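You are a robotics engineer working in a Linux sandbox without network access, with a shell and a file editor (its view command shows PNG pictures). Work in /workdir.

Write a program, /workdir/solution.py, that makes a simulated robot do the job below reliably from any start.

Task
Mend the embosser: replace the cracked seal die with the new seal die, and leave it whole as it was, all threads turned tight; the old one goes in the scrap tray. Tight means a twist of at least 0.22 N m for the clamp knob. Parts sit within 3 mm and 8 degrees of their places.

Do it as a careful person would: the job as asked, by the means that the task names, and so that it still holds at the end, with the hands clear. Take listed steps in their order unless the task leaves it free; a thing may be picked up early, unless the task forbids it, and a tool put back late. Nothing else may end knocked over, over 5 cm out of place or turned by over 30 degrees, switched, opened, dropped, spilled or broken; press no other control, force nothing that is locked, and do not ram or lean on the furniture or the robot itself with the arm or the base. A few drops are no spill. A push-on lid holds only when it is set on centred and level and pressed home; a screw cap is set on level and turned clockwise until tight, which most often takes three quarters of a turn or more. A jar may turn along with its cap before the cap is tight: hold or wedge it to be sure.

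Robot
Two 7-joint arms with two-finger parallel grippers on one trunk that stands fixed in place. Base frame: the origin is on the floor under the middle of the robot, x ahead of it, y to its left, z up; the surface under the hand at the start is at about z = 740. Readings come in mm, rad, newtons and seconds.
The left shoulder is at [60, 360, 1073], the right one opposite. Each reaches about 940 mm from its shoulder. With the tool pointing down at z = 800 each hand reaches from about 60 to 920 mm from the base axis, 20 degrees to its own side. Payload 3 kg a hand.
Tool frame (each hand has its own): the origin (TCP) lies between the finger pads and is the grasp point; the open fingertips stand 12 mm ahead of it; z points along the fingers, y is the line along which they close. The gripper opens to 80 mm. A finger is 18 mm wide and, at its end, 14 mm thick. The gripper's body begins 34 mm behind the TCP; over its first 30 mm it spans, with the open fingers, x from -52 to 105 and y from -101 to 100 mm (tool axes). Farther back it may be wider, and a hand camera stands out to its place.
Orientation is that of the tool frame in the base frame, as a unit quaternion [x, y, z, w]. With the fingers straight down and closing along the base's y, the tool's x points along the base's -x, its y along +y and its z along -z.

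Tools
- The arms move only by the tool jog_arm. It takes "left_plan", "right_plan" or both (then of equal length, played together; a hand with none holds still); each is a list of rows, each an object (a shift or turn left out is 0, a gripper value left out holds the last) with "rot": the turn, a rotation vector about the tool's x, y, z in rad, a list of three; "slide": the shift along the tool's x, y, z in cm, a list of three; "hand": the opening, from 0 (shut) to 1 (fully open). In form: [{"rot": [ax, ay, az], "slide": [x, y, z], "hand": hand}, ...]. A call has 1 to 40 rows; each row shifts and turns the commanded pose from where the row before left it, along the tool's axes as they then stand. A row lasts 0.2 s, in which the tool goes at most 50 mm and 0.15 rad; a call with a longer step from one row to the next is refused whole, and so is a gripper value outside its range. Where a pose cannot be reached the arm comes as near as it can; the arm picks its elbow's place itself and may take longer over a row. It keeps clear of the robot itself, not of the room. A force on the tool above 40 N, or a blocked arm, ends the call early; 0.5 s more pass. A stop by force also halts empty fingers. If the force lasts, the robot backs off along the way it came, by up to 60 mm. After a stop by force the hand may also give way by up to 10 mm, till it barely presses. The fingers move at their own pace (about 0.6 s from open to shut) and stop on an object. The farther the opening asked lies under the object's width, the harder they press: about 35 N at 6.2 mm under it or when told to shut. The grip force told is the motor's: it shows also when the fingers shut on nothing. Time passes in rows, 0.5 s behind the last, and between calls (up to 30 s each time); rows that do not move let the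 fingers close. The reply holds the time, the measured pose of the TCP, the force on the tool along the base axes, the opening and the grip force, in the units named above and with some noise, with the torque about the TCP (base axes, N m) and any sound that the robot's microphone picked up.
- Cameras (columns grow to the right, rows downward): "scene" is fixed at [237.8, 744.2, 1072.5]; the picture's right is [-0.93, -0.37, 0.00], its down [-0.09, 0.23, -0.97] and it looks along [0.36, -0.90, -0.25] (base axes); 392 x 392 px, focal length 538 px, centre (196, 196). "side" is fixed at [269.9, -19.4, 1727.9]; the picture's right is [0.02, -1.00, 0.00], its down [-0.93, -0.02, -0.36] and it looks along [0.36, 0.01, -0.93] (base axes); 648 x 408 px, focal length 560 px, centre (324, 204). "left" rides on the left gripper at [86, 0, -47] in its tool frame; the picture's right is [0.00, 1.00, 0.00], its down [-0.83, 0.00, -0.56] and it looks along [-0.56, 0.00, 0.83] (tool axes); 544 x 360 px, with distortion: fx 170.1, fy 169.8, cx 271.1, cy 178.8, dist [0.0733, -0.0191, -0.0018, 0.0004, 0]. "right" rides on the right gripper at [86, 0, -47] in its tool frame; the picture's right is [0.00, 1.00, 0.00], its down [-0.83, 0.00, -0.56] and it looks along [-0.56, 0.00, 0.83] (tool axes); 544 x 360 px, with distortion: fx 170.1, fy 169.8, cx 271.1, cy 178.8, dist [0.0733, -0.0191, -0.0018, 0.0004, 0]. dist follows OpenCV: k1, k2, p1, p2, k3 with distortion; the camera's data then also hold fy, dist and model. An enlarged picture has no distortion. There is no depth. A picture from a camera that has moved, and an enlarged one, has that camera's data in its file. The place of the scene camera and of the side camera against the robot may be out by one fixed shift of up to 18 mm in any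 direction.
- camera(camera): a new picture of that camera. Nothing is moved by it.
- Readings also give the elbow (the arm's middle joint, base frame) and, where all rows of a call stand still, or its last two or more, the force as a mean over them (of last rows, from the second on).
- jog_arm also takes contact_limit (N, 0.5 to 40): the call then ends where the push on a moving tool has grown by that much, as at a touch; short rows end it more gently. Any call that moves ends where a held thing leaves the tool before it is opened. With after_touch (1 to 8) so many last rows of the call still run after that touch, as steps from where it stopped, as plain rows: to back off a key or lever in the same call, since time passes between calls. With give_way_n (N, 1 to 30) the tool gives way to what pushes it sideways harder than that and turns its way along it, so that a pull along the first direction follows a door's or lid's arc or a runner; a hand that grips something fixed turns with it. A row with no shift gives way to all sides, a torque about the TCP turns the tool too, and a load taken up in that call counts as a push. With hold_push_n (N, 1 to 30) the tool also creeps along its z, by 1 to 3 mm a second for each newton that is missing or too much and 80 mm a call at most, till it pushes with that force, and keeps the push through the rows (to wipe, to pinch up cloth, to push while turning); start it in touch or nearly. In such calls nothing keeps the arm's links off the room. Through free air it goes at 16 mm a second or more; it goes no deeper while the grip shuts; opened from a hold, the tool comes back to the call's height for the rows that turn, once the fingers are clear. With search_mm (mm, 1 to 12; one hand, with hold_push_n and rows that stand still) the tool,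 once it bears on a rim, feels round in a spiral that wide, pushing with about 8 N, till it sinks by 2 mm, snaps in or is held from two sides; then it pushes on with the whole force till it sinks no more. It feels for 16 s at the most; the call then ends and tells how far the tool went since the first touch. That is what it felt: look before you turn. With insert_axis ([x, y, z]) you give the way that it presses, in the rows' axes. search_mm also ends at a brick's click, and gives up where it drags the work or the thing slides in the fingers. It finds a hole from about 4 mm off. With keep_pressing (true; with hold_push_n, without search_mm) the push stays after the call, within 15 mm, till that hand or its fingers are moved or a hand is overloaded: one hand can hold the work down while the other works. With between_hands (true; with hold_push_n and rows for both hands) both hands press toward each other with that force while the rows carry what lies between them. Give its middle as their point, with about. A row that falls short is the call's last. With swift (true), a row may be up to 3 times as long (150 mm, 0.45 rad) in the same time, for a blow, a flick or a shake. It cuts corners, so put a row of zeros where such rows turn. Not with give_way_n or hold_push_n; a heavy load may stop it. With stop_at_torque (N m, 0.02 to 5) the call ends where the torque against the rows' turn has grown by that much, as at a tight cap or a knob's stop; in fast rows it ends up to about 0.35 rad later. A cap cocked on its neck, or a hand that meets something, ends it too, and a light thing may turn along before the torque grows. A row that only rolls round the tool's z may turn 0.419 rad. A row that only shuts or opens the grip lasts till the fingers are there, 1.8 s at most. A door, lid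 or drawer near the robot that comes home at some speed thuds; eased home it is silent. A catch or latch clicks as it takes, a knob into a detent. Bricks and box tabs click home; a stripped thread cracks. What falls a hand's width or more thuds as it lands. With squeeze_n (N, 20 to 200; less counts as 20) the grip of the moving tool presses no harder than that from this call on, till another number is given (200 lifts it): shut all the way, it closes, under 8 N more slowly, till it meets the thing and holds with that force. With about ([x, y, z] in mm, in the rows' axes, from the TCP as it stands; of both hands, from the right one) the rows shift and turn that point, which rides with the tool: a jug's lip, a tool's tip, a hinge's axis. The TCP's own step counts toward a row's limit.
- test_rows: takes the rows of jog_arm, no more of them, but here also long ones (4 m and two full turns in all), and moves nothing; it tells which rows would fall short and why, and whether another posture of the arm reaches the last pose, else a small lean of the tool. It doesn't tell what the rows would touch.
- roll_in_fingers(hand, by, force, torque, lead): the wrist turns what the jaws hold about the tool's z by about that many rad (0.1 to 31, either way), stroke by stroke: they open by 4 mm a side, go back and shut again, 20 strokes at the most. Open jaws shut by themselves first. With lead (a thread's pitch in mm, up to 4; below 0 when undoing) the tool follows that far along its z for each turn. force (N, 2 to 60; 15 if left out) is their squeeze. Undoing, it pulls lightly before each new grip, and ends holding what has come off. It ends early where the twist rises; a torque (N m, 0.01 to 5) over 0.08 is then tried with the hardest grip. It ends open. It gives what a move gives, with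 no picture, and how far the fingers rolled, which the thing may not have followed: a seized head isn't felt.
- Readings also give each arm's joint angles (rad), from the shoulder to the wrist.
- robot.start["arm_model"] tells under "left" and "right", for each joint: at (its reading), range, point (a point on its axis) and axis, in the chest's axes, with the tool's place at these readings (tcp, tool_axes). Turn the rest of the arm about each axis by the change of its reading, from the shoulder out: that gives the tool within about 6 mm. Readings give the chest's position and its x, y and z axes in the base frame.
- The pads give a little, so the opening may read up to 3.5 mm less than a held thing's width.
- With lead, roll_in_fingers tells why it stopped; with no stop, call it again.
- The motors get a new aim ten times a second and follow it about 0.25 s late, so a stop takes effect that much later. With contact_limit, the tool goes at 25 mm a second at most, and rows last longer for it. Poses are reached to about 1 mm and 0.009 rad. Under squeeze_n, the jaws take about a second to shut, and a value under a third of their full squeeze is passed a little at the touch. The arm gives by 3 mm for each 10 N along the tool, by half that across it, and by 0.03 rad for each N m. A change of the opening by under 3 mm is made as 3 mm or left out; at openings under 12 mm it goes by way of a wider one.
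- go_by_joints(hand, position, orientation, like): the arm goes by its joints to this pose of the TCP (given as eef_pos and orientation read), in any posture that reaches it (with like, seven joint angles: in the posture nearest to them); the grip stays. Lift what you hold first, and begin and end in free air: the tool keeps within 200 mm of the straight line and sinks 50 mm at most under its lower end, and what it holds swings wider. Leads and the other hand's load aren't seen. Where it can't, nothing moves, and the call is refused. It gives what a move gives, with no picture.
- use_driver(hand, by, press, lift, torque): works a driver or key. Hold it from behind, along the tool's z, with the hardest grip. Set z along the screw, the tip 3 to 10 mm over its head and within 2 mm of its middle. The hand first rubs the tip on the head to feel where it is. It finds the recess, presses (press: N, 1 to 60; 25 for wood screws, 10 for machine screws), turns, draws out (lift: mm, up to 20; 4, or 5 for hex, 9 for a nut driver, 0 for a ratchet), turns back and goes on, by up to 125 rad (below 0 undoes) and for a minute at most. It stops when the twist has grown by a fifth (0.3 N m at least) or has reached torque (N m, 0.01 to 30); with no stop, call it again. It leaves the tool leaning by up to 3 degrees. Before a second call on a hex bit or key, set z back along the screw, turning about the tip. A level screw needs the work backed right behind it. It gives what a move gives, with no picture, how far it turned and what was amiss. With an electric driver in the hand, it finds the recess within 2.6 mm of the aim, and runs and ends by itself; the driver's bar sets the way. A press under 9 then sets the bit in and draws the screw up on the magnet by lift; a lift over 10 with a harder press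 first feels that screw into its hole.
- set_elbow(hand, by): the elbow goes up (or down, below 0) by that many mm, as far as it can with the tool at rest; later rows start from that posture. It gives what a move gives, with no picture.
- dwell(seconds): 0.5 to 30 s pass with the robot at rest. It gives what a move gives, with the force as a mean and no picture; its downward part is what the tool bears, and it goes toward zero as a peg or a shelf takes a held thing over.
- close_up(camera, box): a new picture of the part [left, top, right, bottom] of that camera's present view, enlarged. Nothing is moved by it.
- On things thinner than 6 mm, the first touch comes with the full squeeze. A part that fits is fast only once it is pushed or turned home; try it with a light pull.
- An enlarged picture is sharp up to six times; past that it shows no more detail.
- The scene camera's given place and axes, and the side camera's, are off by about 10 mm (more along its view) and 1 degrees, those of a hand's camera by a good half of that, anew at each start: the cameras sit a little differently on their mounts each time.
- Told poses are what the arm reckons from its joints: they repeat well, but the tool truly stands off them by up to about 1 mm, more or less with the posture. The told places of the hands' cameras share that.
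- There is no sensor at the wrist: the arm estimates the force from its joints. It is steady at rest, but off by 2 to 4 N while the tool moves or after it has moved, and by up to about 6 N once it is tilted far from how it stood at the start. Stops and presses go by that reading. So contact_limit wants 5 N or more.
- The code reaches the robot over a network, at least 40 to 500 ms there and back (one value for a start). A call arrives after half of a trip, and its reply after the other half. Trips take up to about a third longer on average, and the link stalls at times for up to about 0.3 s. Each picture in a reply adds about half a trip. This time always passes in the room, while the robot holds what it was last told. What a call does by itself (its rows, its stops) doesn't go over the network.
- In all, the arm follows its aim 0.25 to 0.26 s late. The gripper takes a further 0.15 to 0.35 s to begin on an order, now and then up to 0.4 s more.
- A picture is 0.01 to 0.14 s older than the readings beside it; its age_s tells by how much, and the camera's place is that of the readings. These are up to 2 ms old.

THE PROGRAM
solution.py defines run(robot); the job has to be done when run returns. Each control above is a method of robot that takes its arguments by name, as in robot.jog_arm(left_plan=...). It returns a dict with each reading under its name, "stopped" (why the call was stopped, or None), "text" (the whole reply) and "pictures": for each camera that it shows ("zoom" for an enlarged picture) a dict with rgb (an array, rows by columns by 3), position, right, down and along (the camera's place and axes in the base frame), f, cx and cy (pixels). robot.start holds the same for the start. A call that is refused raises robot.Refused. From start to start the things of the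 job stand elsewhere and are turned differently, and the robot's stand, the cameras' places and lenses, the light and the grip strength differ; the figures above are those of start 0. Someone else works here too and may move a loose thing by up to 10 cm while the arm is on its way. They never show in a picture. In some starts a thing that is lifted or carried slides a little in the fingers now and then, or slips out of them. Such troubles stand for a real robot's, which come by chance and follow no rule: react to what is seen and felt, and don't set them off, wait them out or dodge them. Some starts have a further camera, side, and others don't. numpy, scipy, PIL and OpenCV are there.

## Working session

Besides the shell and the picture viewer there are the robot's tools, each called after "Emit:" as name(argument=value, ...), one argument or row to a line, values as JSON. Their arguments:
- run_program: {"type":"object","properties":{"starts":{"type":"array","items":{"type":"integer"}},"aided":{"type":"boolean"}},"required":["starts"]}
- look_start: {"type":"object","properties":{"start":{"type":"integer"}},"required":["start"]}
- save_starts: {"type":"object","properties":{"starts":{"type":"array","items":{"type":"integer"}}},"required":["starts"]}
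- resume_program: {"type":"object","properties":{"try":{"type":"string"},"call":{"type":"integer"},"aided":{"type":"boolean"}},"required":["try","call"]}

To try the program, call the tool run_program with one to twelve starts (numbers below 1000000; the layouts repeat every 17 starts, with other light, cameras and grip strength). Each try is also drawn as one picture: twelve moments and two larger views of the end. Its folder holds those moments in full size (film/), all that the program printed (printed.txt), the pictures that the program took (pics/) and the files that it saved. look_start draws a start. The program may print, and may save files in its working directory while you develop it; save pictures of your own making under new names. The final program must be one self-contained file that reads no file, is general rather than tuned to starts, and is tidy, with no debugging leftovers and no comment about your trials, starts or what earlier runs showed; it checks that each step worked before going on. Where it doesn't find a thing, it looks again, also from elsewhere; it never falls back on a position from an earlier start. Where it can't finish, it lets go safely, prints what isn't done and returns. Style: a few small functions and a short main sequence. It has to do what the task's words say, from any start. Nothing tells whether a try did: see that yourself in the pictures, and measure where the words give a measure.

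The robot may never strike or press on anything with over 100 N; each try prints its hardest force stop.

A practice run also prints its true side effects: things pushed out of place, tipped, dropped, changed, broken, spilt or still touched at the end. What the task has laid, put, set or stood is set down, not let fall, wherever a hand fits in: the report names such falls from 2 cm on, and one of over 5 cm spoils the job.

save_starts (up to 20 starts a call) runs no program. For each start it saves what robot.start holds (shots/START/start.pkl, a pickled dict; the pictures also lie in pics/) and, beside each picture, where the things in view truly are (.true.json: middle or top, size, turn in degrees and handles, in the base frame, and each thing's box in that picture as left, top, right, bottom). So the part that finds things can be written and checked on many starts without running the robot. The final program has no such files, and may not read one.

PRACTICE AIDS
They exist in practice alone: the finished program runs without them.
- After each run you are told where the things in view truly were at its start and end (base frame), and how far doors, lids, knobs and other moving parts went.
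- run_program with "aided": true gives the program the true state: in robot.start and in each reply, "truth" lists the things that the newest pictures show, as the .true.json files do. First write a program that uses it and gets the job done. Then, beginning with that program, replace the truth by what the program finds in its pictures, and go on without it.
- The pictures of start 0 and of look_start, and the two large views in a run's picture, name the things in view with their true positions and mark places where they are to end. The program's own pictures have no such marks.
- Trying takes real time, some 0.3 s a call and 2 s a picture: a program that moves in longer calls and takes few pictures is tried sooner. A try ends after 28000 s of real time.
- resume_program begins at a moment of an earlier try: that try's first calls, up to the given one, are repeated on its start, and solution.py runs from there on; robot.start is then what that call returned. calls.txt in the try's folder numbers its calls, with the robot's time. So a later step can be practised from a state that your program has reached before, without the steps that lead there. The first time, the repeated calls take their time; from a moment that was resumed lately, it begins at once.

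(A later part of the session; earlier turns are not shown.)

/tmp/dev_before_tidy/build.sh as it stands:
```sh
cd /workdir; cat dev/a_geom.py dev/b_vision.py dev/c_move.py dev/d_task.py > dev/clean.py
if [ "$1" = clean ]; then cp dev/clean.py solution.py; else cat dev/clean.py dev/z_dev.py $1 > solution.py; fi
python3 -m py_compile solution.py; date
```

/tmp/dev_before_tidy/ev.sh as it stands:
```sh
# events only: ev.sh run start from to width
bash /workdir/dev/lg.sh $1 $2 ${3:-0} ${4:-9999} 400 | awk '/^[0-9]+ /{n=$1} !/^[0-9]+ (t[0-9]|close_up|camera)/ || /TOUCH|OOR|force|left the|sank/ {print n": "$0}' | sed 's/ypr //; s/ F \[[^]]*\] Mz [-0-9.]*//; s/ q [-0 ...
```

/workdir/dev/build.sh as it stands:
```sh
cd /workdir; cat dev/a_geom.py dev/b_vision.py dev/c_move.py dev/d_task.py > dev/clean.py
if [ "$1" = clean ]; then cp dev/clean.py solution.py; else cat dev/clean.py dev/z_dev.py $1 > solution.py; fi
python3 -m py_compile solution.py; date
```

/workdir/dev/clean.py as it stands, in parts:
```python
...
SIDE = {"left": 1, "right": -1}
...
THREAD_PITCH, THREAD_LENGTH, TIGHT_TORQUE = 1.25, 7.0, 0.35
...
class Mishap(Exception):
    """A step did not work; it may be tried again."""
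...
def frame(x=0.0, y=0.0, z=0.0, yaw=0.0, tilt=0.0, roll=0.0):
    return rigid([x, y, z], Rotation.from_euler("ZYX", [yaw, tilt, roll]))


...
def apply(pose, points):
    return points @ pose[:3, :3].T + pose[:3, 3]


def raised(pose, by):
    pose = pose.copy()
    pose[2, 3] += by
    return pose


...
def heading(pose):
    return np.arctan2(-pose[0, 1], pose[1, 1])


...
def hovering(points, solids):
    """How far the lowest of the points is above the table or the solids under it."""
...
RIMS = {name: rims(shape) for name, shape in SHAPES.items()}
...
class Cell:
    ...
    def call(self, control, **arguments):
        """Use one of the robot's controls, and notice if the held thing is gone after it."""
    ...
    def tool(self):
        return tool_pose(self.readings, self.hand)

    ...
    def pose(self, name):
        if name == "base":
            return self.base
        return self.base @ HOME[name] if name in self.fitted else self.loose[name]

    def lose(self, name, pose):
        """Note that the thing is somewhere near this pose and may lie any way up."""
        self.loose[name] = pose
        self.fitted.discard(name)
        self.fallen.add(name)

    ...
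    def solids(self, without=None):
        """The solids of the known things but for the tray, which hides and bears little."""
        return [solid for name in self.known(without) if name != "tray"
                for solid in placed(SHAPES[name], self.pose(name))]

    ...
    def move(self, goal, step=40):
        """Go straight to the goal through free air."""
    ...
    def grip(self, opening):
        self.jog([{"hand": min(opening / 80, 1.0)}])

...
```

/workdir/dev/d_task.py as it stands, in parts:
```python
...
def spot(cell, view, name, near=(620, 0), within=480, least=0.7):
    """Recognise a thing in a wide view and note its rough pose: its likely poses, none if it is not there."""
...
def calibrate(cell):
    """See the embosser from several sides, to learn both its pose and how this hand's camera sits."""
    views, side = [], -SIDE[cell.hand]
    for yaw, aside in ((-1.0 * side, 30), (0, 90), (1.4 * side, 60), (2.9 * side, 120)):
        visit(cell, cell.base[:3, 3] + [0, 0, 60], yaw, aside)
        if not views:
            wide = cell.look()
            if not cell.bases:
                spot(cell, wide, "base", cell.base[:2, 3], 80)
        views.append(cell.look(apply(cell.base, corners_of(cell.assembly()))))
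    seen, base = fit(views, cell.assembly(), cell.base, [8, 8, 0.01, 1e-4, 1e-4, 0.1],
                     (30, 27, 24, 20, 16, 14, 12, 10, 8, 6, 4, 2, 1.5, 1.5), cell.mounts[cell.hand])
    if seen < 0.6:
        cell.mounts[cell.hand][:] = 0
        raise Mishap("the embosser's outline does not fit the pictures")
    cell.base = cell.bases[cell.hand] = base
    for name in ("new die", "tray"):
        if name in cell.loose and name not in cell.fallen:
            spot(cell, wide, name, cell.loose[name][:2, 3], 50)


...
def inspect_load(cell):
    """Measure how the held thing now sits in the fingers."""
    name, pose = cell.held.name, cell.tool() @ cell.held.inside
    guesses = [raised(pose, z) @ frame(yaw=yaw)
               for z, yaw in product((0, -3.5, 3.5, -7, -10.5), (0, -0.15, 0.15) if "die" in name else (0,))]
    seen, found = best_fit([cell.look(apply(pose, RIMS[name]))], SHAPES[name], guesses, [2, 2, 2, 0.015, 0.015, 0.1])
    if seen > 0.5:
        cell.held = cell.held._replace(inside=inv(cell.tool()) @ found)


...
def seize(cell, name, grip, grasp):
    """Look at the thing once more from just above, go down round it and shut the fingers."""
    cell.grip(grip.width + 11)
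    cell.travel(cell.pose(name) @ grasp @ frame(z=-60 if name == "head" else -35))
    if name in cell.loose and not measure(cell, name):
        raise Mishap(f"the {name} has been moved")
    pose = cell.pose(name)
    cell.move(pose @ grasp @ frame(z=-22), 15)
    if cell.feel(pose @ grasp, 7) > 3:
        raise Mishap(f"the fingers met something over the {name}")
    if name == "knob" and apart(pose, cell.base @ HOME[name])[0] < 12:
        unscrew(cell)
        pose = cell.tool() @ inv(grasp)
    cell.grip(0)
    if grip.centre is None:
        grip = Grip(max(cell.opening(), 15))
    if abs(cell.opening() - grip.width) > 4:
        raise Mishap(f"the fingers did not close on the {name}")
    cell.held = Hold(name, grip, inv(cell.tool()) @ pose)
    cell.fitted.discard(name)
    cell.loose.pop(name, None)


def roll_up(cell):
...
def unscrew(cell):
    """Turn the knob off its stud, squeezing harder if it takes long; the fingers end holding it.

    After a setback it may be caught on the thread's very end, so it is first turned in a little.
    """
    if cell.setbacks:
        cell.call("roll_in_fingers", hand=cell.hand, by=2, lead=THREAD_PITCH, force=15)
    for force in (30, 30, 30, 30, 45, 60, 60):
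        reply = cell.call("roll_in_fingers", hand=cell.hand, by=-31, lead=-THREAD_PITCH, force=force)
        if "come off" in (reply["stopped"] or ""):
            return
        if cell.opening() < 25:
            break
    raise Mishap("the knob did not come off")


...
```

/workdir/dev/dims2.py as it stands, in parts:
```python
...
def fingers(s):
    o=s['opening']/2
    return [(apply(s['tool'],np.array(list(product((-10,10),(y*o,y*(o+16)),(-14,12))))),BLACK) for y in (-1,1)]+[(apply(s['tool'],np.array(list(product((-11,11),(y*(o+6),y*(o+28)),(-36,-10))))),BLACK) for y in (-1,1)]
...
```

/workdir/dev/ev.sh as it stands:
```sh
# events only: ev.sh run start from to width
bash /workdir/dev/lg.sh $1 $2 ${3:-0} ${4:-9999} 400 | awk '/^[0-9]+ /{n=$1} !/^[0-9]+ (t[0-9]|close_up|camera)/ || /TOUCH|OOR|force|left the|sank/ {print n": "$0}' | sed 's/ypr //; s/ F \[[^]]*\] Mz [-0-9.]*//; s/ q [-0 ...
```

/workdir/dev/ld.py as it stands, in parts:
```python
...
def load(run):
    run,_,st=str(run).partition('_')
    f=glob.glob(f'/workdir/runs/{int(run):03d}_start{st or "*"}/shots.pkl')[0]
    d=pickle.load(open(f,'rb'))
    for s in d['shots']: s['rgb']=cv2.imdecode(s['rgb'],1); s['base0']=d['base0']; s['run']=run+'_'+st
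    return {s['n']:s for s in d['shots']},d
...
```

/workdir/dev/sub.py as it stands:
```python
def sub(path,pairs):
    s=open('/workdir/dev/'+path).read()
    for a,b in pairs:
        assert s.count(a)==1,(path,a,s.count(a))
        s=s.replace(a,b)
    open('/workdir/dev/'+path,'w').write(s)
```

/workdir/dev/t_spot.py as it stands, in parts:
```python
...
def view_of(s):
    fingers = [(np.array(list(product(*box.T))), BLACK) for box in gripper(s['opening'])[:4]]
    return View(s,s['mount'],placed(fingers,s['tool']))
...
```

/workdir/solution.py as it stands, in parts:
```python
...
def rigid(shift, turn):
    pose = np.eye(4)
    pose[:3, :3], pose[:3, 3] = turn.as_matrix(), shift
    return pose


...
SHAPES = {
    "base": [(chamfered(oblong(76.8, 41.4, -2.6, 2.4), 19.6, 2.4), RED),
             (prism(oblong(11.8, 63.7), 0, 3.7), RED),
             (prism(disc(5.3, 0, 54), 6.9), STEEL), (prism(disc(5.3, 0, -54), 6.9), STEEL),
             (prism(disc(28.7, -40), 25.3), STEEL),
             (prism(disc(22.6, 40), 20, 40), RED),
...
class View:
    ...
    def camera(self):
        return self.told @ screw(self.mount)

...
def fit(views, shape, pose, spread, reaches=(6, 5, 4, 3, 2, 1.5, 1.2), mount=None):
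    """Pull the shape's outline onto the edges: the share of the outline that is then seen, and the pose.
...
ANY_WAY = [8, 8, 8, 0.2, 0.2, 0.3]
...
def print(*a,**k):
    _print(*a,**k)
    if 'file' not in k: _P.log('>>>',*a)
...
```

```bash
cd /workdir/dev; python3 - <<'EOF'
from sub import sub
sub('d_task.py',[
('''    """Measure how the held thing now sits in the fingers."""''','''    """Measure how the held thing now sits in the fingers; a shift to the side takes a clear fit to be believed."""'''),
('''    if seen > 0.5:
        cell.held =''','''    if seen > (0.5 if norm((found - pose)[:2, 3]) < 2.8 else 0.9):
        cell.held ='''),
('''    views, side = [], -SIDE[cell.hand]
''','''    views, side, rough = [], -SIDE[cell.hand], cell.base
'''),
('''            if not cell.bases:
                spot(cell, wide, "base", cell.base[:2, 3], 80)
''','''            if not cell.bases and spot(cell, wide, "base", rough[:2, 3], 80) and not cell.setbacks:
                cell.base = frame(*cell.base[:3, 3], heading(rough))
'''),
('''    After a setback it may be caught on the thread's very end, so it is first turned in a little.
    """
    if cell.setbacks:
        cell.call("roll_in_fingers", hand=cell.hand, by=2, lead=THREAD_PITCH, force=15)
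''','''    A loose knob may be caught on the thread's very end, so it is first turned in a little.
    """
    if "knob" in cell.loose:
        cell.call("roll_in_fingers", hand=cell.hand, by=2, lead=THREAD_PITCH, force=15)
    cell.lose("knob", cell.pose("knob"))
'''),
('''    cell.fitted.discard(name)
    cell.loose.pop(name, None)
''','''    cell.fitted.discard(name)
    cell.fallen.discard(name)
    cell.loose.pop(name, None)
'''),
])
EOF
cat > y_stud.py <<'EOF'

# ---- practice only: lets the knob fall back on its stud, to exercise the recovery
_put=put; _once=[0]
def put(cell,name,where):
    if name=='knob' and not _once[0]:
        _once[0]=1
        held,cell.held=cell.held,None; pose=cell.tool()@held.inside
        cell.move(raised(cell.tool(),-16),8)
        cell.grip(46)
        cell.lose(name,raised(pose,-max(0,hovering(apply(pose,RIMS[name]),cell.solids()))))
        raise Mishap('test drop on the stud')
    return _put(cell,name,where)
STEPS=STEPS[:1]
EOF
bash build.sh dev/y_stud.py
```

```text
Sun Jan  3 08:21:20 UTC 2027
```

Emit:
run_program(
  starts=[63,45,42,65,57,58],
  aided=true,
)

```text
start 63: the program ran to its end; ended at 293 s after 52 calls; force stops 0; side effects: none; picture: runs/039_start63/film.png
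truly, at the start (base frame, mm): seal die middle [440.0, -73.0, 748.0], turned -60.0 degrees; embosser head middle [580.0, -150.0, 806.0], turned -90.0 degrees; clamp knob middle [620.0, -150.0, 842.0], turned -90.0 degrees; cracked seal die middle [542.0, -150.0, 768.0], turned -90.0 degrees; scrap tray top [575.0, 130.0, 744.0], turned -90.0 degrees; embosser plunger middle [540.0, -150.0, 815.0], slid to -0.0 (shut 0.0, open 4.0); scrap tray middle [575.0, 130.0, 754.0], turned -90.0 degrees
truly, at the end (base frame, mm): seal die middle [440.0, -73.0, 748.0], turned -60.0 degrees; embosser head middle [580.0, -150.0, 806.0], turned -90.0 degrees; clamp knob middle [680.0, -10.0, 752.0], turned -23.0 degrees; cracked seal die middle [542.0, -150.0, 768.0], turned -90.0 degrees; scrap tray top [575.0, 130.0, 744.0], turned -90.0 degrees; embosser plunger middle [540.0, -150.0, 815.0], slid to -0.0 (shut 0.0, open 4.0); scrap tray middle [575.0, 130.0, 754.0], turned -90.0 degrees
truly, parts that move: embosser plunger slides from 0 (shut) to 4 (open) mm: -0 at the start, -0 to -0 on the way, -0 at the end
Trying again: test drop on the stud
The embosser is mended.

start 45: the program ran to its end; ended at 325 s after 53 calls; force stops 0; side effects: none; picture: runs/039_start45/film.png
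truly, at the start (base frame, mm): seal die middle [751.0, 44.0, 748.0], turned -135.0 degrees; embosser head middle [730.0, -100.0, 806.0], turned -90.0 degrees; clamp knob middle [770.0, -100.0, 842.0], turned -90.0 degrees; cracked seal die middle [692.0, -100.0, 768.0], turned -90.0 degrees; scrap tray top [725.0, 180.0, 744.0], turned -90.0 degrees; embosser plunger middle [690.0, -100.0, 815.0], slid to -0.0 (shut 0.0, open 4.0); scrap tray middle [725.0, 180.0, 754.0], turned -90.0 degrees
truly, at the end (base frame, mm): seal die middle [751.0, 44.0, 748.0], turned -135.0 degrees; embosser head middle [730.0, -100.0, 806.0], turned -90.0 degrees; clamp knob middle [589.0, 19.0, 752.0], turned -157.0 degrees; cracked seal die middle [692.0, -100.0, 768.0], turned -90.0 degrees; scrap tray top [725.0, 180.0, 744.0], turned -90.0 degrees; scrap tray middle [725.0, 180.0, 754.0], turned -90.0 degrees
truly, parts that move: embosser plunger slides from 0 (shut) to 4 (open) mm: -0 at the start, -0 to -0 on the way, -0 at the end
Trying again: test drop on the stud
The embosser is mended.

start 42: the program ran to its end; ended at 286 s after 52 calls; force stops 0; side effects: none; picture: runs/039_start42/film.png
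truly, at the start (base frame, mm): seal die middle [588.0, -165.0, 748.0], turned -10.0 degrees; embosser head middle [580.0, -50.0, 806.0], turned -90.0 degrees; clamp knob middle [620.0, -50.0, 842.0], turned -90.0 degrees; cracked seal die middle [542.0, -50.0, 768.0], turned -90.0 degrees; scrap tray top [575.0, 230.0, 744.0], turned -90.0 degrees; scrap tray middle [575.0, 230.0, 754.0], turned -90.0 degrees; embosser plunger middle [540.0, -50.0, 815.0], slid to -0.0 (shut 0.0, open 4.0)
truly, at the end (base frame, mm): seal die middle [588.0, -165.0, 748.0], turned -10.0 degrees; embosser head middle [580.0, -50.0, 806.0], turned -90.0 degrees; clamp knob middle [502.0, 80.0, 752.0], turned -20.0 degrees; cracked seal die middle [542.0, -50.0, 768.0], turned -90.0 degrees; scrap tray top [575.0, 230.0, 744.0], turned -90.0 degrees; scrap tray middle [575.0, 230.0, 754.0], turned -90.0 degrees
truly, parts that move: embosser plunger slides from 0 (shut) to 4 (open) mm: -0 at the start, -0 to -0 on the way, -0 at the end
Trying again: test drop on the stud
The embosser is mended.

start 65: the program ran to its end; ended at 300 s after 53 calls; force stops 0; side effects: none; picture: runs/039_start65/film.png
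truly, at the start (base frame, mm): seal die middle [517.0, -133.0, 748.0], turned 104.0 degrees; embosser head middle [630.0, 0.0, 806.0], turned -90.0 degrees; clamp knob middle [670.0, 0.0, 842.0], turned -90.0 degrees; cracked seal die middle [592.0, 0.0, 768.0], turned -90.0 degrees; scrap tray top [625.0, 280.0, 744.0], turned -90.0 degrees; scrap tray middle [625.0, 280.0, 754.0], turned -90.0 degrees; embosser plunger middle [590.0, 0.0, 815.0], slid to -0.0 (shut 0.0, open 4.0)
truly, at the end (base frame, mm): seal die middle [517.0, -133.0, 748.0], turned 104.0 degrees; embosser head middle [630.0, 0.0, 806.0], turned -90.0 degrees; clamp knob middle [440.0, -11.0, 752.0], turned -157.0 degrees; cracked seal die middle [592.0, 0.0, 768.0], turned -90.0 degrees; scrap tray top [625.0, 280.0, 744.0], turned -90.0 degrees; scrap tray middle [625.0, 280.0, 754.0], turned -90.0 degrees
truly, parts that move: embosser plunger slides from 0 (shut) to 4 (open) mm: -0 at the start, -0 to -0 on the way, -0 at the end
Trying again: test drop on the stud
The embosser is mended.

start 57: the program ran to its end; ended at 309 s after 53 calls; force stops 0; side effects: none; picture: runs/039_start57/film.png
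truly, at the start (base frame, mm): seal die middle [713.0, -168.0, 748.0], turned -12.0 degrees; embosser head middle [730.0, -50.0, 806.0], turned -90.0 degrees; clamp knob middle [770.0, -50.0, 842.0], turned -90.0 degrees; cracked seal die middle [692.0, -50.0, 768.0], turned -90.0 degrees; scrap tray top [725.0, 230.0, 744.0], turned -90.0 degrees; embosser plunger middle [690.0, -50.0, 815.0], slid to -0.0 (shut 0.0, open 4.0); scrap tray middle [725.0, 230.0, 754.0], turned -90.0 degrees
truly, at the end (base frame, mm): seal die middle [713.0, -168.0, 748.0], turned -12.0 degrees; embosser head middle [730.0, -50.0, 806.0], turned -90.0 degrees; clamp knob middle [560.0, -100.0, 752.0], turned -157.0 degrees; cracked seal die middle [692.0, -50.0, 768.0], turned -90.0 degrees; scrap tray top [725.0, 230.0, 744.0], turned -90.0 degrees; scrap tray middle [725.0, 230.0, 754.0], turned -90.0 degrees
truly, parts that move: embosser plunger slides from 0 (shut) to 4 (open) mm: -0 at the start, -0 to -0 on the way, -0 at the end
Trying again: test drop on the stud
The embosser is mended.

start 58: the program ran to its end; ended at 309 s after 53 calls; force stops 0; side effects: none; picture: runs/039_start58/film.png
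truly, at the start (base frame, mm): seal die middle [766.0, -253.0, 748.0], turned 53.0 degrees; embosser head middle [730.0, -50.0, 806.0], turned -90.0 degrees; clamp knob middle [770.0, -50.0, 842.0], turned -90.0 degrees; cracked seal die middle [692.0, -50.0, 768.0], turned -90.0 degrees; scrap tray top [725.0, 230.0, 744.0], turned -90.0 degrees; scrap tray middle [725.0, 230.0, 754.0], turned -90.0 degrees; embosser plunger middle [690.0, -50.0, 815.0], slid to -0.0 (shut 0.0, open 4.0)
truly, at the end (base frame, mm): seal die middle [766.0, -253.0, 748.0], turned 53.0 degrees; embosser head middle [730.0, -50.0, 806.0], turned -90.0 degrees; clamp knob middle [559.0, -99.0, 752.0], turned -120.0 degrees; cracked seal die middle [692.0, -50.0, 768.0], turned -90.0 degrees; scrap tray top [725.0, 230.0, 744.0], turned -90.0 degrees; scrap tray middle [725.0, 230.0, 754.0], turned -90.0 degrees
truly, parts that move: embosser plunger slides from 0 (shut) to 4 (open) mm: -0 at the start, -0 to -0 on the way, -0 at the end
Trying again: test drop on the stud
The embosser is mended.
```

```bash
cd /workdir; for s in 63 45 42 65 57 58; do bash dev/ev.sh 39 $s 22 45 190 | grep "roll\|spot\|examine"; echo; done; bash dev/build.sh dev/y_drop.py
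```

```text
27:  spot knob 35 [0.91] knob at [ 623.7 -153.2 855.8] [-150. 0. -180.] MID [ 623.8 -153.2 843.9] lean 180 TRUE [620.0 -150.0 849.0] yaw 2.0 tilt 0 (n27) 3.6s
33:  examine True [0.74 0.74 0.74 0.74 0.74 0.74 0.74 0.7 'of 35'] knob at [ 620.4 -149.6 837.2] [18.2 -0.3 -0.7] ERR [0.4 0.4 0.2] -6.3 3.0s
39: 39 roll t262 r {'by': 2 'lead': 1.25 'force': 15} [619.7 -149.7 856.2] yaw 43 op 54.0 0.1 ['fingers rolled: 2.007' 'strokes: 2']
40: 40 roll t272 r {'by': -31 'lead': -1.25 'force': 30} [619.8 -149.8 861.5] yaw -117 op 35.0 33.2 it has come off its thread and is still held ['fingers rolled: -3.491' 'strokes: 2']

27:  spot knob 35 [0.86] knob at [ 760.4 -109.9 841.6] [45. 57.3 -0. ] MID [ 770. -100.3 850.2] lean 57 TRUE [770.0 -100.0 849.0] yaw -67.0 tilt 0 (n27) 5.5s
33:  examine True [0.83 0.83 0.83 0.83 0.83 0.83 0.83 0.81 'of 35'] knob at [ 770.5 -100.6 837.3] [-0.6 -0.1 1.6] ERR [ 0.5 -0.6 0.3] -1.1 3.0s
39: 39 roll t287 r {'by': 2 'lead': 1.25 'force': 15} [770.7 -100.6 856.2] yaw -24 op 54.4 0.1 ['fingers rolled: 2.007' 'strokes: 3']
40: 40 roll t297 r {'by': -31 'lead': -1.25 'force': 30} [770.0 -101.7 862.2] yaw -134 op 35.1 24.7 it has come off its thread and is still held ['fingers rolled: -4.363' 'strokes: 2']

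27:  spot knob 35 [0.9] knob at [613. -61.3 841.6] [60. 57.3 0. ] MID [619.9 -50.9 850.2] lean 57 TRUE [620.0 -50.0 849.0] yaw 2.0 tilt 0 (n27) 3.6s
33:  examine True [0.77 0.77 0.77 0.77 0.77 0.77 0.77 0.76 'of 35'] knob at [620.1 -49. 837.2] [25. -1.4 0.3] ERR [0.1 1. 0.2] 0.5 3.1s
39: 39 roll t257 r {'by': 2 'lead': 1.25 'force': 15} [620.6 -48.6 855.5] yaw 45 op 53.9 0.1 ['fingers rolled: 2.007' 'strokes: 2']
40: 40 roll t266 r {'by': -31 'lead': -1.25 'force': 30} [618.9 -51.4 861.7] yaw -115 op 34.8 29.3 it has come off its thread and is still held ['fingers rolled: -3.491' 'strokes: 2']

27:  spot knob 35 [0.88] knob at [667.2 -2.7 855.8] [-165. 0. -180.] MID [667.4 -2.8 843.9] lean 180 TRUE [670.0 0.0 849.0] yaw -49.0 tilt 0 (n27) 4.7s
33:  examine True [0.84 0.84 0.84 0.84 0.84 0.84 0.84 0.7 'of 35'] knob at [6.699e+02 6.000e-01 8.370e+02] [18. -0.4 0.7] ERR [-0.1 0.6 -0. ] -0.5 2.9s
39: 39 roll t264 r {'by': 2 'lead': 1.25 'force': 15} [670.4 0.0 855.9] yaw -7 op 53.8 0.2 ['fingers rolled: 2.007' 'strokes: 3']
40: 40 roll t273 r {'by': -31 'lead': -1.25 'force': 30} [670.1 -0.3 861.9] yaw -116 op 34.7 29.7 it has come off its thread and is still held ['fingers rolled: -4.363' 'strokes: 2']

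27:  spot knob 35 [0.85] knob at [760. -58.6 841.6] [45. 57.3 -0. ] MID [769.6 -49. 850.2] lean 57 TRUE [770.0 -50.0 849.0] yaw -67.0 tilt 0 (n27) 7.5s
33:  examine True [0.79 0.79 0.79 0.79 0.79 0.79 0.79 0.73 'of 35'] knob at [770.4 -49.5 837.1] [-0.4 -1.2 1.1] ERR [0.4 0.5 0.1] -0.8 3.1s
39: 39 roll t272 r {'by': 2 'lead': 1.25 'force': 15} [770.5 -50.6 855.2] yaw -24 op 54.1 0.0 ['fingers rolled: 2.007' 'strokes: 3']
40: 40 roll t282 r {'by': -31 'lead': -1.25 'force': 30} [769.0 -50.5 862.1] yaw -134 op 35.1 28.2 it has come off its thread and is still held ['fingers rolled: -4.363' 'strokes: 2']

27:  spot knob 35 [0.86] knob at [767.8 -49.6 832. ] [0. 0. 0.] ERR [-2.2 0.4 -5. ] -0.5 8.8s
33:  examine True [0.82 0.82 0.82 0.82 0.82 0.82 0.82 0.76 'of 35'] knob at [769.7 -49.2 837.2] [ 0.5 -1.5 1.5] ERR [-0.3 0.8 0.2] -0.0 3.2s
39: 39 roll t272 r {'by': 2 'lead': 1.25 'force': 15} [769.7 -50.1 855.6] yaw -54 op 54.5 0.0 ['fingers rolled: 2.007' 'strokes: 3']
40: 40 roll t282 r {'by': -31 'lead': -1.25 'force': 30} [768.8 -50.7 861.1] yaw -134 op 37.5 28.3 it has come off its thread and is still held ['fingers rolled: -4.887' 'strokes: 2']

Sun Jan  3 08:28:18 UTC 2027
```

Emit:
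run_program(
  starts=[66,67,68,69,70,71,72,73],
  aided=true,
)

```text
start 66: the program ran to its end; ended at 735 s after 222 calls; force stops 0; side effects: none; picture: runs/040_start66/film.png
truly, at the start (base frame, mm): seal die middle [729.0, -302.0, 748.0], turned -66.0 degrees; embosser head middle [630.0, -50.0, 806.0], turned -90.0 degrees; clamp knob middle [670.0, -50.0, 842.0], turned -90.0 degrees; cracked seal die middle [592.0, -50.0, 768.0], turned -90.0 degrees; scrap tray top [625.0, 230.0, 744.0], turned -90.0 degrees; embosser plunger middle [590.0, -50.0, 815.0], slid to -0.0 (shut 0.0, open 4.0); scrap tray middle [625.0, 230.0, 754.0], turned -90.0 degrees; leaflet middle [882.0, 14.0, 873.0], turned -96.0 degrees
truly, at the end (base frame, mm): seal die middle [592.0, -51.0, 768.0], turned -91.0 degrees; embosser head middle [630.0, -50.0, 806.0], turned -90.0 degrees; clamp knob middle [670.0, -50.0, 842.0], turned -126.0 degrees; cracked seal die middle [622.0, 230.0, 752.0], turned 92.0 degrees; scrap tray top [625.0, 230.0, 744.0], turned -90.0 degrees; scrap tray middle [625.0, 230.0, 754.0], turned -90.0 degrees
truly, parts that move: embosser plunger slides from 0 (shut) to 4 (open) mm: -0 at the start, -0 to -0 on the way, -0 at the end
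Trying again: test drop of the head on the way to the table
Trying again: test drop of the old die on the way to the tray
Trying again: test drop of the new die on the way to the embosser
The embosser is mended.

start 67: the program ran to its end; ended at 798 s after 277 calls; force stops 0; side effects: none; picture: runs/040_start67/film.png
truly, at the start (base frame, mm): seal die middle [546.0, -77.0, 748.0], turned 130.0 degrees; embosser head middle [630.0, 50.0, 806.0], turned -90.0 degrees; clamp knob middle [670.0, 50.0, 842.0], turned -90.0 degrees; cracked seal die middle [592.0, 50.0, 768.0], turned -90.0 degrees; scrap tray top [625.0, 330.0, 744.0], turned -90.0 degrees; scrap tray middle [625.0, 330.0, 754.0], turned -90.0 degrees; embosser plunger middle [590.0, 50.0, 815.0], slid to -0.0 (shut 0.0, open 4.0)
truly, at the end (base frame, mm): seal die middle [593.0, 49.0, 768.0], turned -93.0 degrees; embosser head middle [630.0, 50.0, 806.0], turned -90.0 degrees; clamp knob middle [670.0, 50.0, 842.0], turned 80.0 degrees; scrap tray top [625.0, 330.0, 744.0], turned -90.0 degrees; scrap tray middle [625.0, 330.0, 754.0], turned -90.0 degrees
truly, parts that move: embosser plunger slides from 0 (shut) to 4 (open) mm: -0 at the start, -0 to -0 on the way, -0 at the end
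Trying again: test drop of the knob on the way to the table
Trying again: the new die has been moved
Trying again: test drop of the new die on the way to the embosser
Trying again: test drop of the head on the way to the embosser
The embosser is mended.

start 68: the program ran to its end; ended at 716 s after 237 calls; force stops 0; side effects: none; picture: runs/040_start68/film.png
truly, at the start (base frame, mm): seal die middle [587.0, -179.0, 748.0], turned 122.0 degrees; embosser head middle [630.0, -50.0, 806.0], turned -90.0 degrees; clamp knob middle [670.0, -50.0, 842.0], turned -90.0 degrees; cracked seal die middle [592.0, -50.0, 768.0], turned -90.0 degrees; scrap tray top [625.0, 230.0, 744.0], turned -90.0 degrees; embosser plunger middle [590.0, -50.0, 815.0], slid to -0.0 (shut 0.0, open 4.0); scrap tray middle [625.0, 230.0, 754.0], turned -90.0 degrees
truly, at the end (base frame, mm): seal die middle [592.0, -50.0, 768.0], turned -90.0 degrees; embosser head middle [630.0, -50.0, 806.0], turned -90.0 degrees; clamp knob middle [670.0, -50.0, 842.0], turned 80.0 degrees; cracked seal die middle [626.0, 230.0, 752.0], turned -90.0 degrees; scrap tray top [625.0, 230.0, 744.0], turned -90.0 degrees; scrap tray middle [625.0, 230.0, 754.0], turned -90.0 degrees
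truly, parts that move: embosser plunger slides from 0 (shut) to 4 (open) mm: -0 at the start, -0 to -0 on the way, -0 at the end
Trying again: test drop of the head on the way to the table
Trying again: test drop of the old die on the way to the tray
Trying again: test drop of the head on the way to the embosser
The embosser is mended.

start 69: the program ran to its end; ended at 839 s after 288 calls; force stops 0; side effects: none; picture: runs/040_start69/film.png
truly, at the start (base frame, mm): seal die middle [793.0, -17.0, 748.0], turned 139.0 degrees; embosser head middle [680.0, -50.0, 806.0], turned -90.0 degrees; clamp knob middle [720.0, -50.0, 842.0], turned -90.0 degrees; cracked seal die middle [642.0, -50.0, 768.0], turned -90.0 degrees; scrap tray top [675.0, 230.0, 744.0], turned -90.0 degrees; embosser plunger middle [640.0, -50.0, 815.0], slid to -0.0 (shut 0.0, open 4.0); scrap tray middle [675.0, 230.0, 754.0], turned -90.0 degrees
truly, at the end (base frame, mm): seal die middle [643.0, -49.0, 768.0], turned -90.0 degrees; embosser head middle [680.0, -50.0, 806.0], turned -90.0 degrees; clamp knob middle [720.0, -50.0, 842.0], turned 146.0 degrees; cracked seal die middle [673.0, 228.0, 752.0], turned 121.0 degrees; scrap tray top [675.0, 230.0, 744.0], turned -90.0 degrees; scrap tray middle [675.0, 230.0, 754.0], turned -90.0 degrees
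truly, parts that move: embosser plunger slides from 0 (shut) to 4 (open) mm: -0 at the start, -0 to -0 on the way, -0 at the end
Trying again: test drop of the knob on the way to the table
Trying again: test drop of the old die on the way to the tray
Trying again: test drop of the head on the way to the embosser
The embosser is mended.

start 70: the program ran to its end; ended at 733 s after 214 calls; force stops 0; side effects: none; picture: runs/040_start70/film.png
truly, at the start (base frame, mm): seal die middle [666.0, 124.0, 748.0], turned 116.0 degrees; embosser head middle [730.0, 0.0, 806.0], turned -90.0 degrees; clamp knob middle [770.0, 0.0, 842.0], turned -90.0 degrees; cracked seal die middle [692.0, 0.0, 768.0], turned -90.0 degrees; scrap tray top [725.0, 280.0, 744.0], turned -90.0 degrees; scrap tray middle [725.0, 280.0, 754.0], turned -90.0 degrees; embosser plunger middle [690.0, 0.0, 815.0], slid to -0.0 (shut 0.0, open 4.0)
truly, at the end (base frame, mm): seal die middle [693.0, -1.0, 768.0], turned -91.0 degrees; embosser head middle [730.0, 0.0, 806.0], turned -90.0 degrees; clamp knob middle [770.0, 0.0, 842.0], turned 103.0 degrees; cracked seal die middle [728.0, 279.0, 752.0], turned -120.0 degrees; scrap tray top [725.0, 280.0, 744.0], turned -90.0 degrees; scrap tray middle [725.0, 280.0, 754.0], turned -90.0 degrees
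truly, parts that move: embosser plunger slides from 0 (shut) to 4 (open) mm: -0 at the start, -0 to -0 on the way, -0 at the end
Trying again: test drop of the head on the way to the table
Trying again: test drop of the new die on the way to the embosser
Trying again: test drop of the head on the way to the embosser
The embosser is mended.

start 71: the program ran to its end; ended at 852 s after 240 calls; force stops 0; side effects: none; picture: runs/040_start71/film.png
truly, at the start (base frame, mm): seal die middle [613.0, 100.0, 748.0], turned -98.0 degrees; embosser head middle [680.0, 0.0, 806.0], turned -90.0 degrees; clamp knob middle [720.0, 0.0, 842.0], turned -90.0 degrees; cracked seal die middle [642.0, 0.0, 768.0], turned -90.0 degrees; scrap tray top [675.0, 280.0, 744.0], turned -90.0 degrees; embosser plunger middle [640.0, 0.0, 815.0], slid to -0.0 (shut 0.0, open 4.0); scrap tray middle [675.0, 280.0, 754.0], turned -90.0 degrees
truly, at the end (base frame, mm): seal die middle [642.0, 0.0, 768.0], turned -91.0 degrees; embosser head middle [680.0, 0.0, 806.0], turned -90.0 degrees; clamp knob middle [720.0, 0.0, 842.0], turned 11.0 degrees; cracked seal die middle [678.0, 279.0, 752.0], turned -119.0 degrees; scrap tray top [675.0, 280.0, 744.0], turned -90.0 degrees; scrap tray middle [675.0, 280.0, 754.0], turned -90.0 degrees
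truly, parts that move: embosser plunger slides from 0 (shut) to 4 (open) mm: -0 at the start, -0 to -0 on the way, -0 at the end
Trying again: test drop of the head on the way to the table
Trying again: test drop of the head on the way to the embosser
Trying again: test drop of the knob on the way to the embosser
The embosser is mended.

start 72: the program ran to its end; ended at 983 s after 372 calls; force stops 0; side effects: none; picture: runs/040_start72/film.png
truly, at the start (base frame, mm): seal die middle [690.0, -242.0, 748.0], turned 44.0 degrees; embosser head middle [630.0, -150.0, 806.0], turned -90.0 degrees; clamp knob middle [670.0, -150.0, 842.0], turned -90.0 degrees; cracked seal die middle [592.0, -150.0, 768.0], turned -90.0 degrees; scrap tray top [625.0, 130.0, 744.0], turned -90.0 degrees; scrap tray middle [625.0, 130.0, 754.0], turned -90.0 degrees; embosser plunger middle [590.0, -150.0, 815.0], slid to -0.0 (shut 0.0, open 4.0)
truly, at the end (base frame, mm): seal die middle [592.0, -151.0, 768.0], turned -90.0 degrees; embosser head middle [630.0, -151.0, 806.0], turned -90.0 degrees; clamp knob middle [670.0, -150.0, 842.0], turned -146.0 degrees; cracked seal die middle [623.0, 130.0, 752.0], turned 86.0 degrees; scrap tray top [625.0, 130.0, 744.0], turned -90.0 degrees; embosser plunger middle [590.0, -151.0, 815.0], slid to -0.0 (shut 0.0, open 4.0); scrap tray middle [625.0, 130.0, 754.0], turned -90.0 degrees
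truly, parts that move: embosser plunger slides from 0 (shut) to 4 (open) mm: -0 at the start, -0 to -0 on the way, -0 at the end
Trying again: test drop of the knob on the way to the table
Trying again: test drop of the old die on the way to the tray
Trying again: test drop of the head on the way to the embosser
The embosser is mended.

start 73: the program ran to its end; ended at 1366 s after 513 calls; force stops 0; side effects: none; picture: runs/040_start73/film.png
truly, at the start (base frame, mm): seal die middle [669.0, 90.0, 748.0], turned -71.0 degrees; embosser head middle [680.0, -50.0, 806.0], turned -90.0 degrees; clamp knob middle [720.0, -50.0, 842.0], turned -90.0 degrees; cracked seal die middle [642.0, -50.0, 768.0], turned -90.0 degrees; scrap tray top [675.0, 230.0, 744.0], turned -90.0 degrees; embosser plunger middle [640.0, -50.0, 815.0], slid to -0.0 (shut 0.0, open 4.0); scrap tray middle [675.0, 230.0, 754.0], turned -90.0 degrees
truly, at the end (base frame, mm): seal die middle [643.0, -50.0, 768.0], turned -92.0 degrees; embosser head middle [680.0, -50.0, 806.0], turned -90.0 degrees; clamp knob middle [1014.0, 121.0, 758.0], turned -47.0 degrees; cracked seal die middle [674.0, 229.0, 752.0], turned -60.0 degrees; scrap tray top [675.0, 230.0, 744.0], turned -90.0 degrees; scrap tray middle [675.0, 230.0, 754.0], turned -90.0 degrees
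truly, parts that move: embosser plunger slides from 0 (shut) to 4 (open) mm: -0 at the start, -0 to -0 on the way, -0 at the end
Trying again: test drop of the knob on the way to the table
Trying again: the head slipped out of the fingers
Trying again: the old die slipped out of the fingers
Trying again: the old die slipped out of the fingers
Trying again: test drop of the head on the way to the embosser
Trying again: test drop of the knob on the way to the embosser
Stopped: the knob could not be found. Not done: knob to the embosser
```

```bash
cd /workdir; bash dev/build.sh clean; awk 'length>120' solution.py; python3 -m pyflakes solution.py 2>&1 | head; grep -n -i "truth\|open(\|pickle\|start [0-9]\|trial" solution.py; wc -l solution.py; cat > /tmp/d.py <<'EOF'
import sys; sys.path.insert(0,'/workdir/dev')
from t_spot import *
import warnings; warnings.simplefilter('ignore')
S,d=load('38_40'); rng=np.random.default_rng(1); bad=0
for n in (186,178,173,174):
    s=S[n]; v=view_of(s)
    for k in range(40):
        name=rng.choice(list(SHAPES)); p=rigid(v.camera()[:3,3]+rng.normal(size=3)*rng.choice([20,100,600]),Rotation.random(random_state=k))
        try: fit([v],SHAPES[name],p,ANY_WAY)
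        except Exception as e: bad+=1; print(n,name,repr(e)[:100])
print('bad',bad)
EOF
time python3 /tmp/d.py
```

```text
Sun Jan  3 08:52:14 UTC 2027
python3.13: No module named pyflakes
1134 solution.py
bad 0
real	0m3.763s
user	0m3.805s
sys	0m0.074s
```

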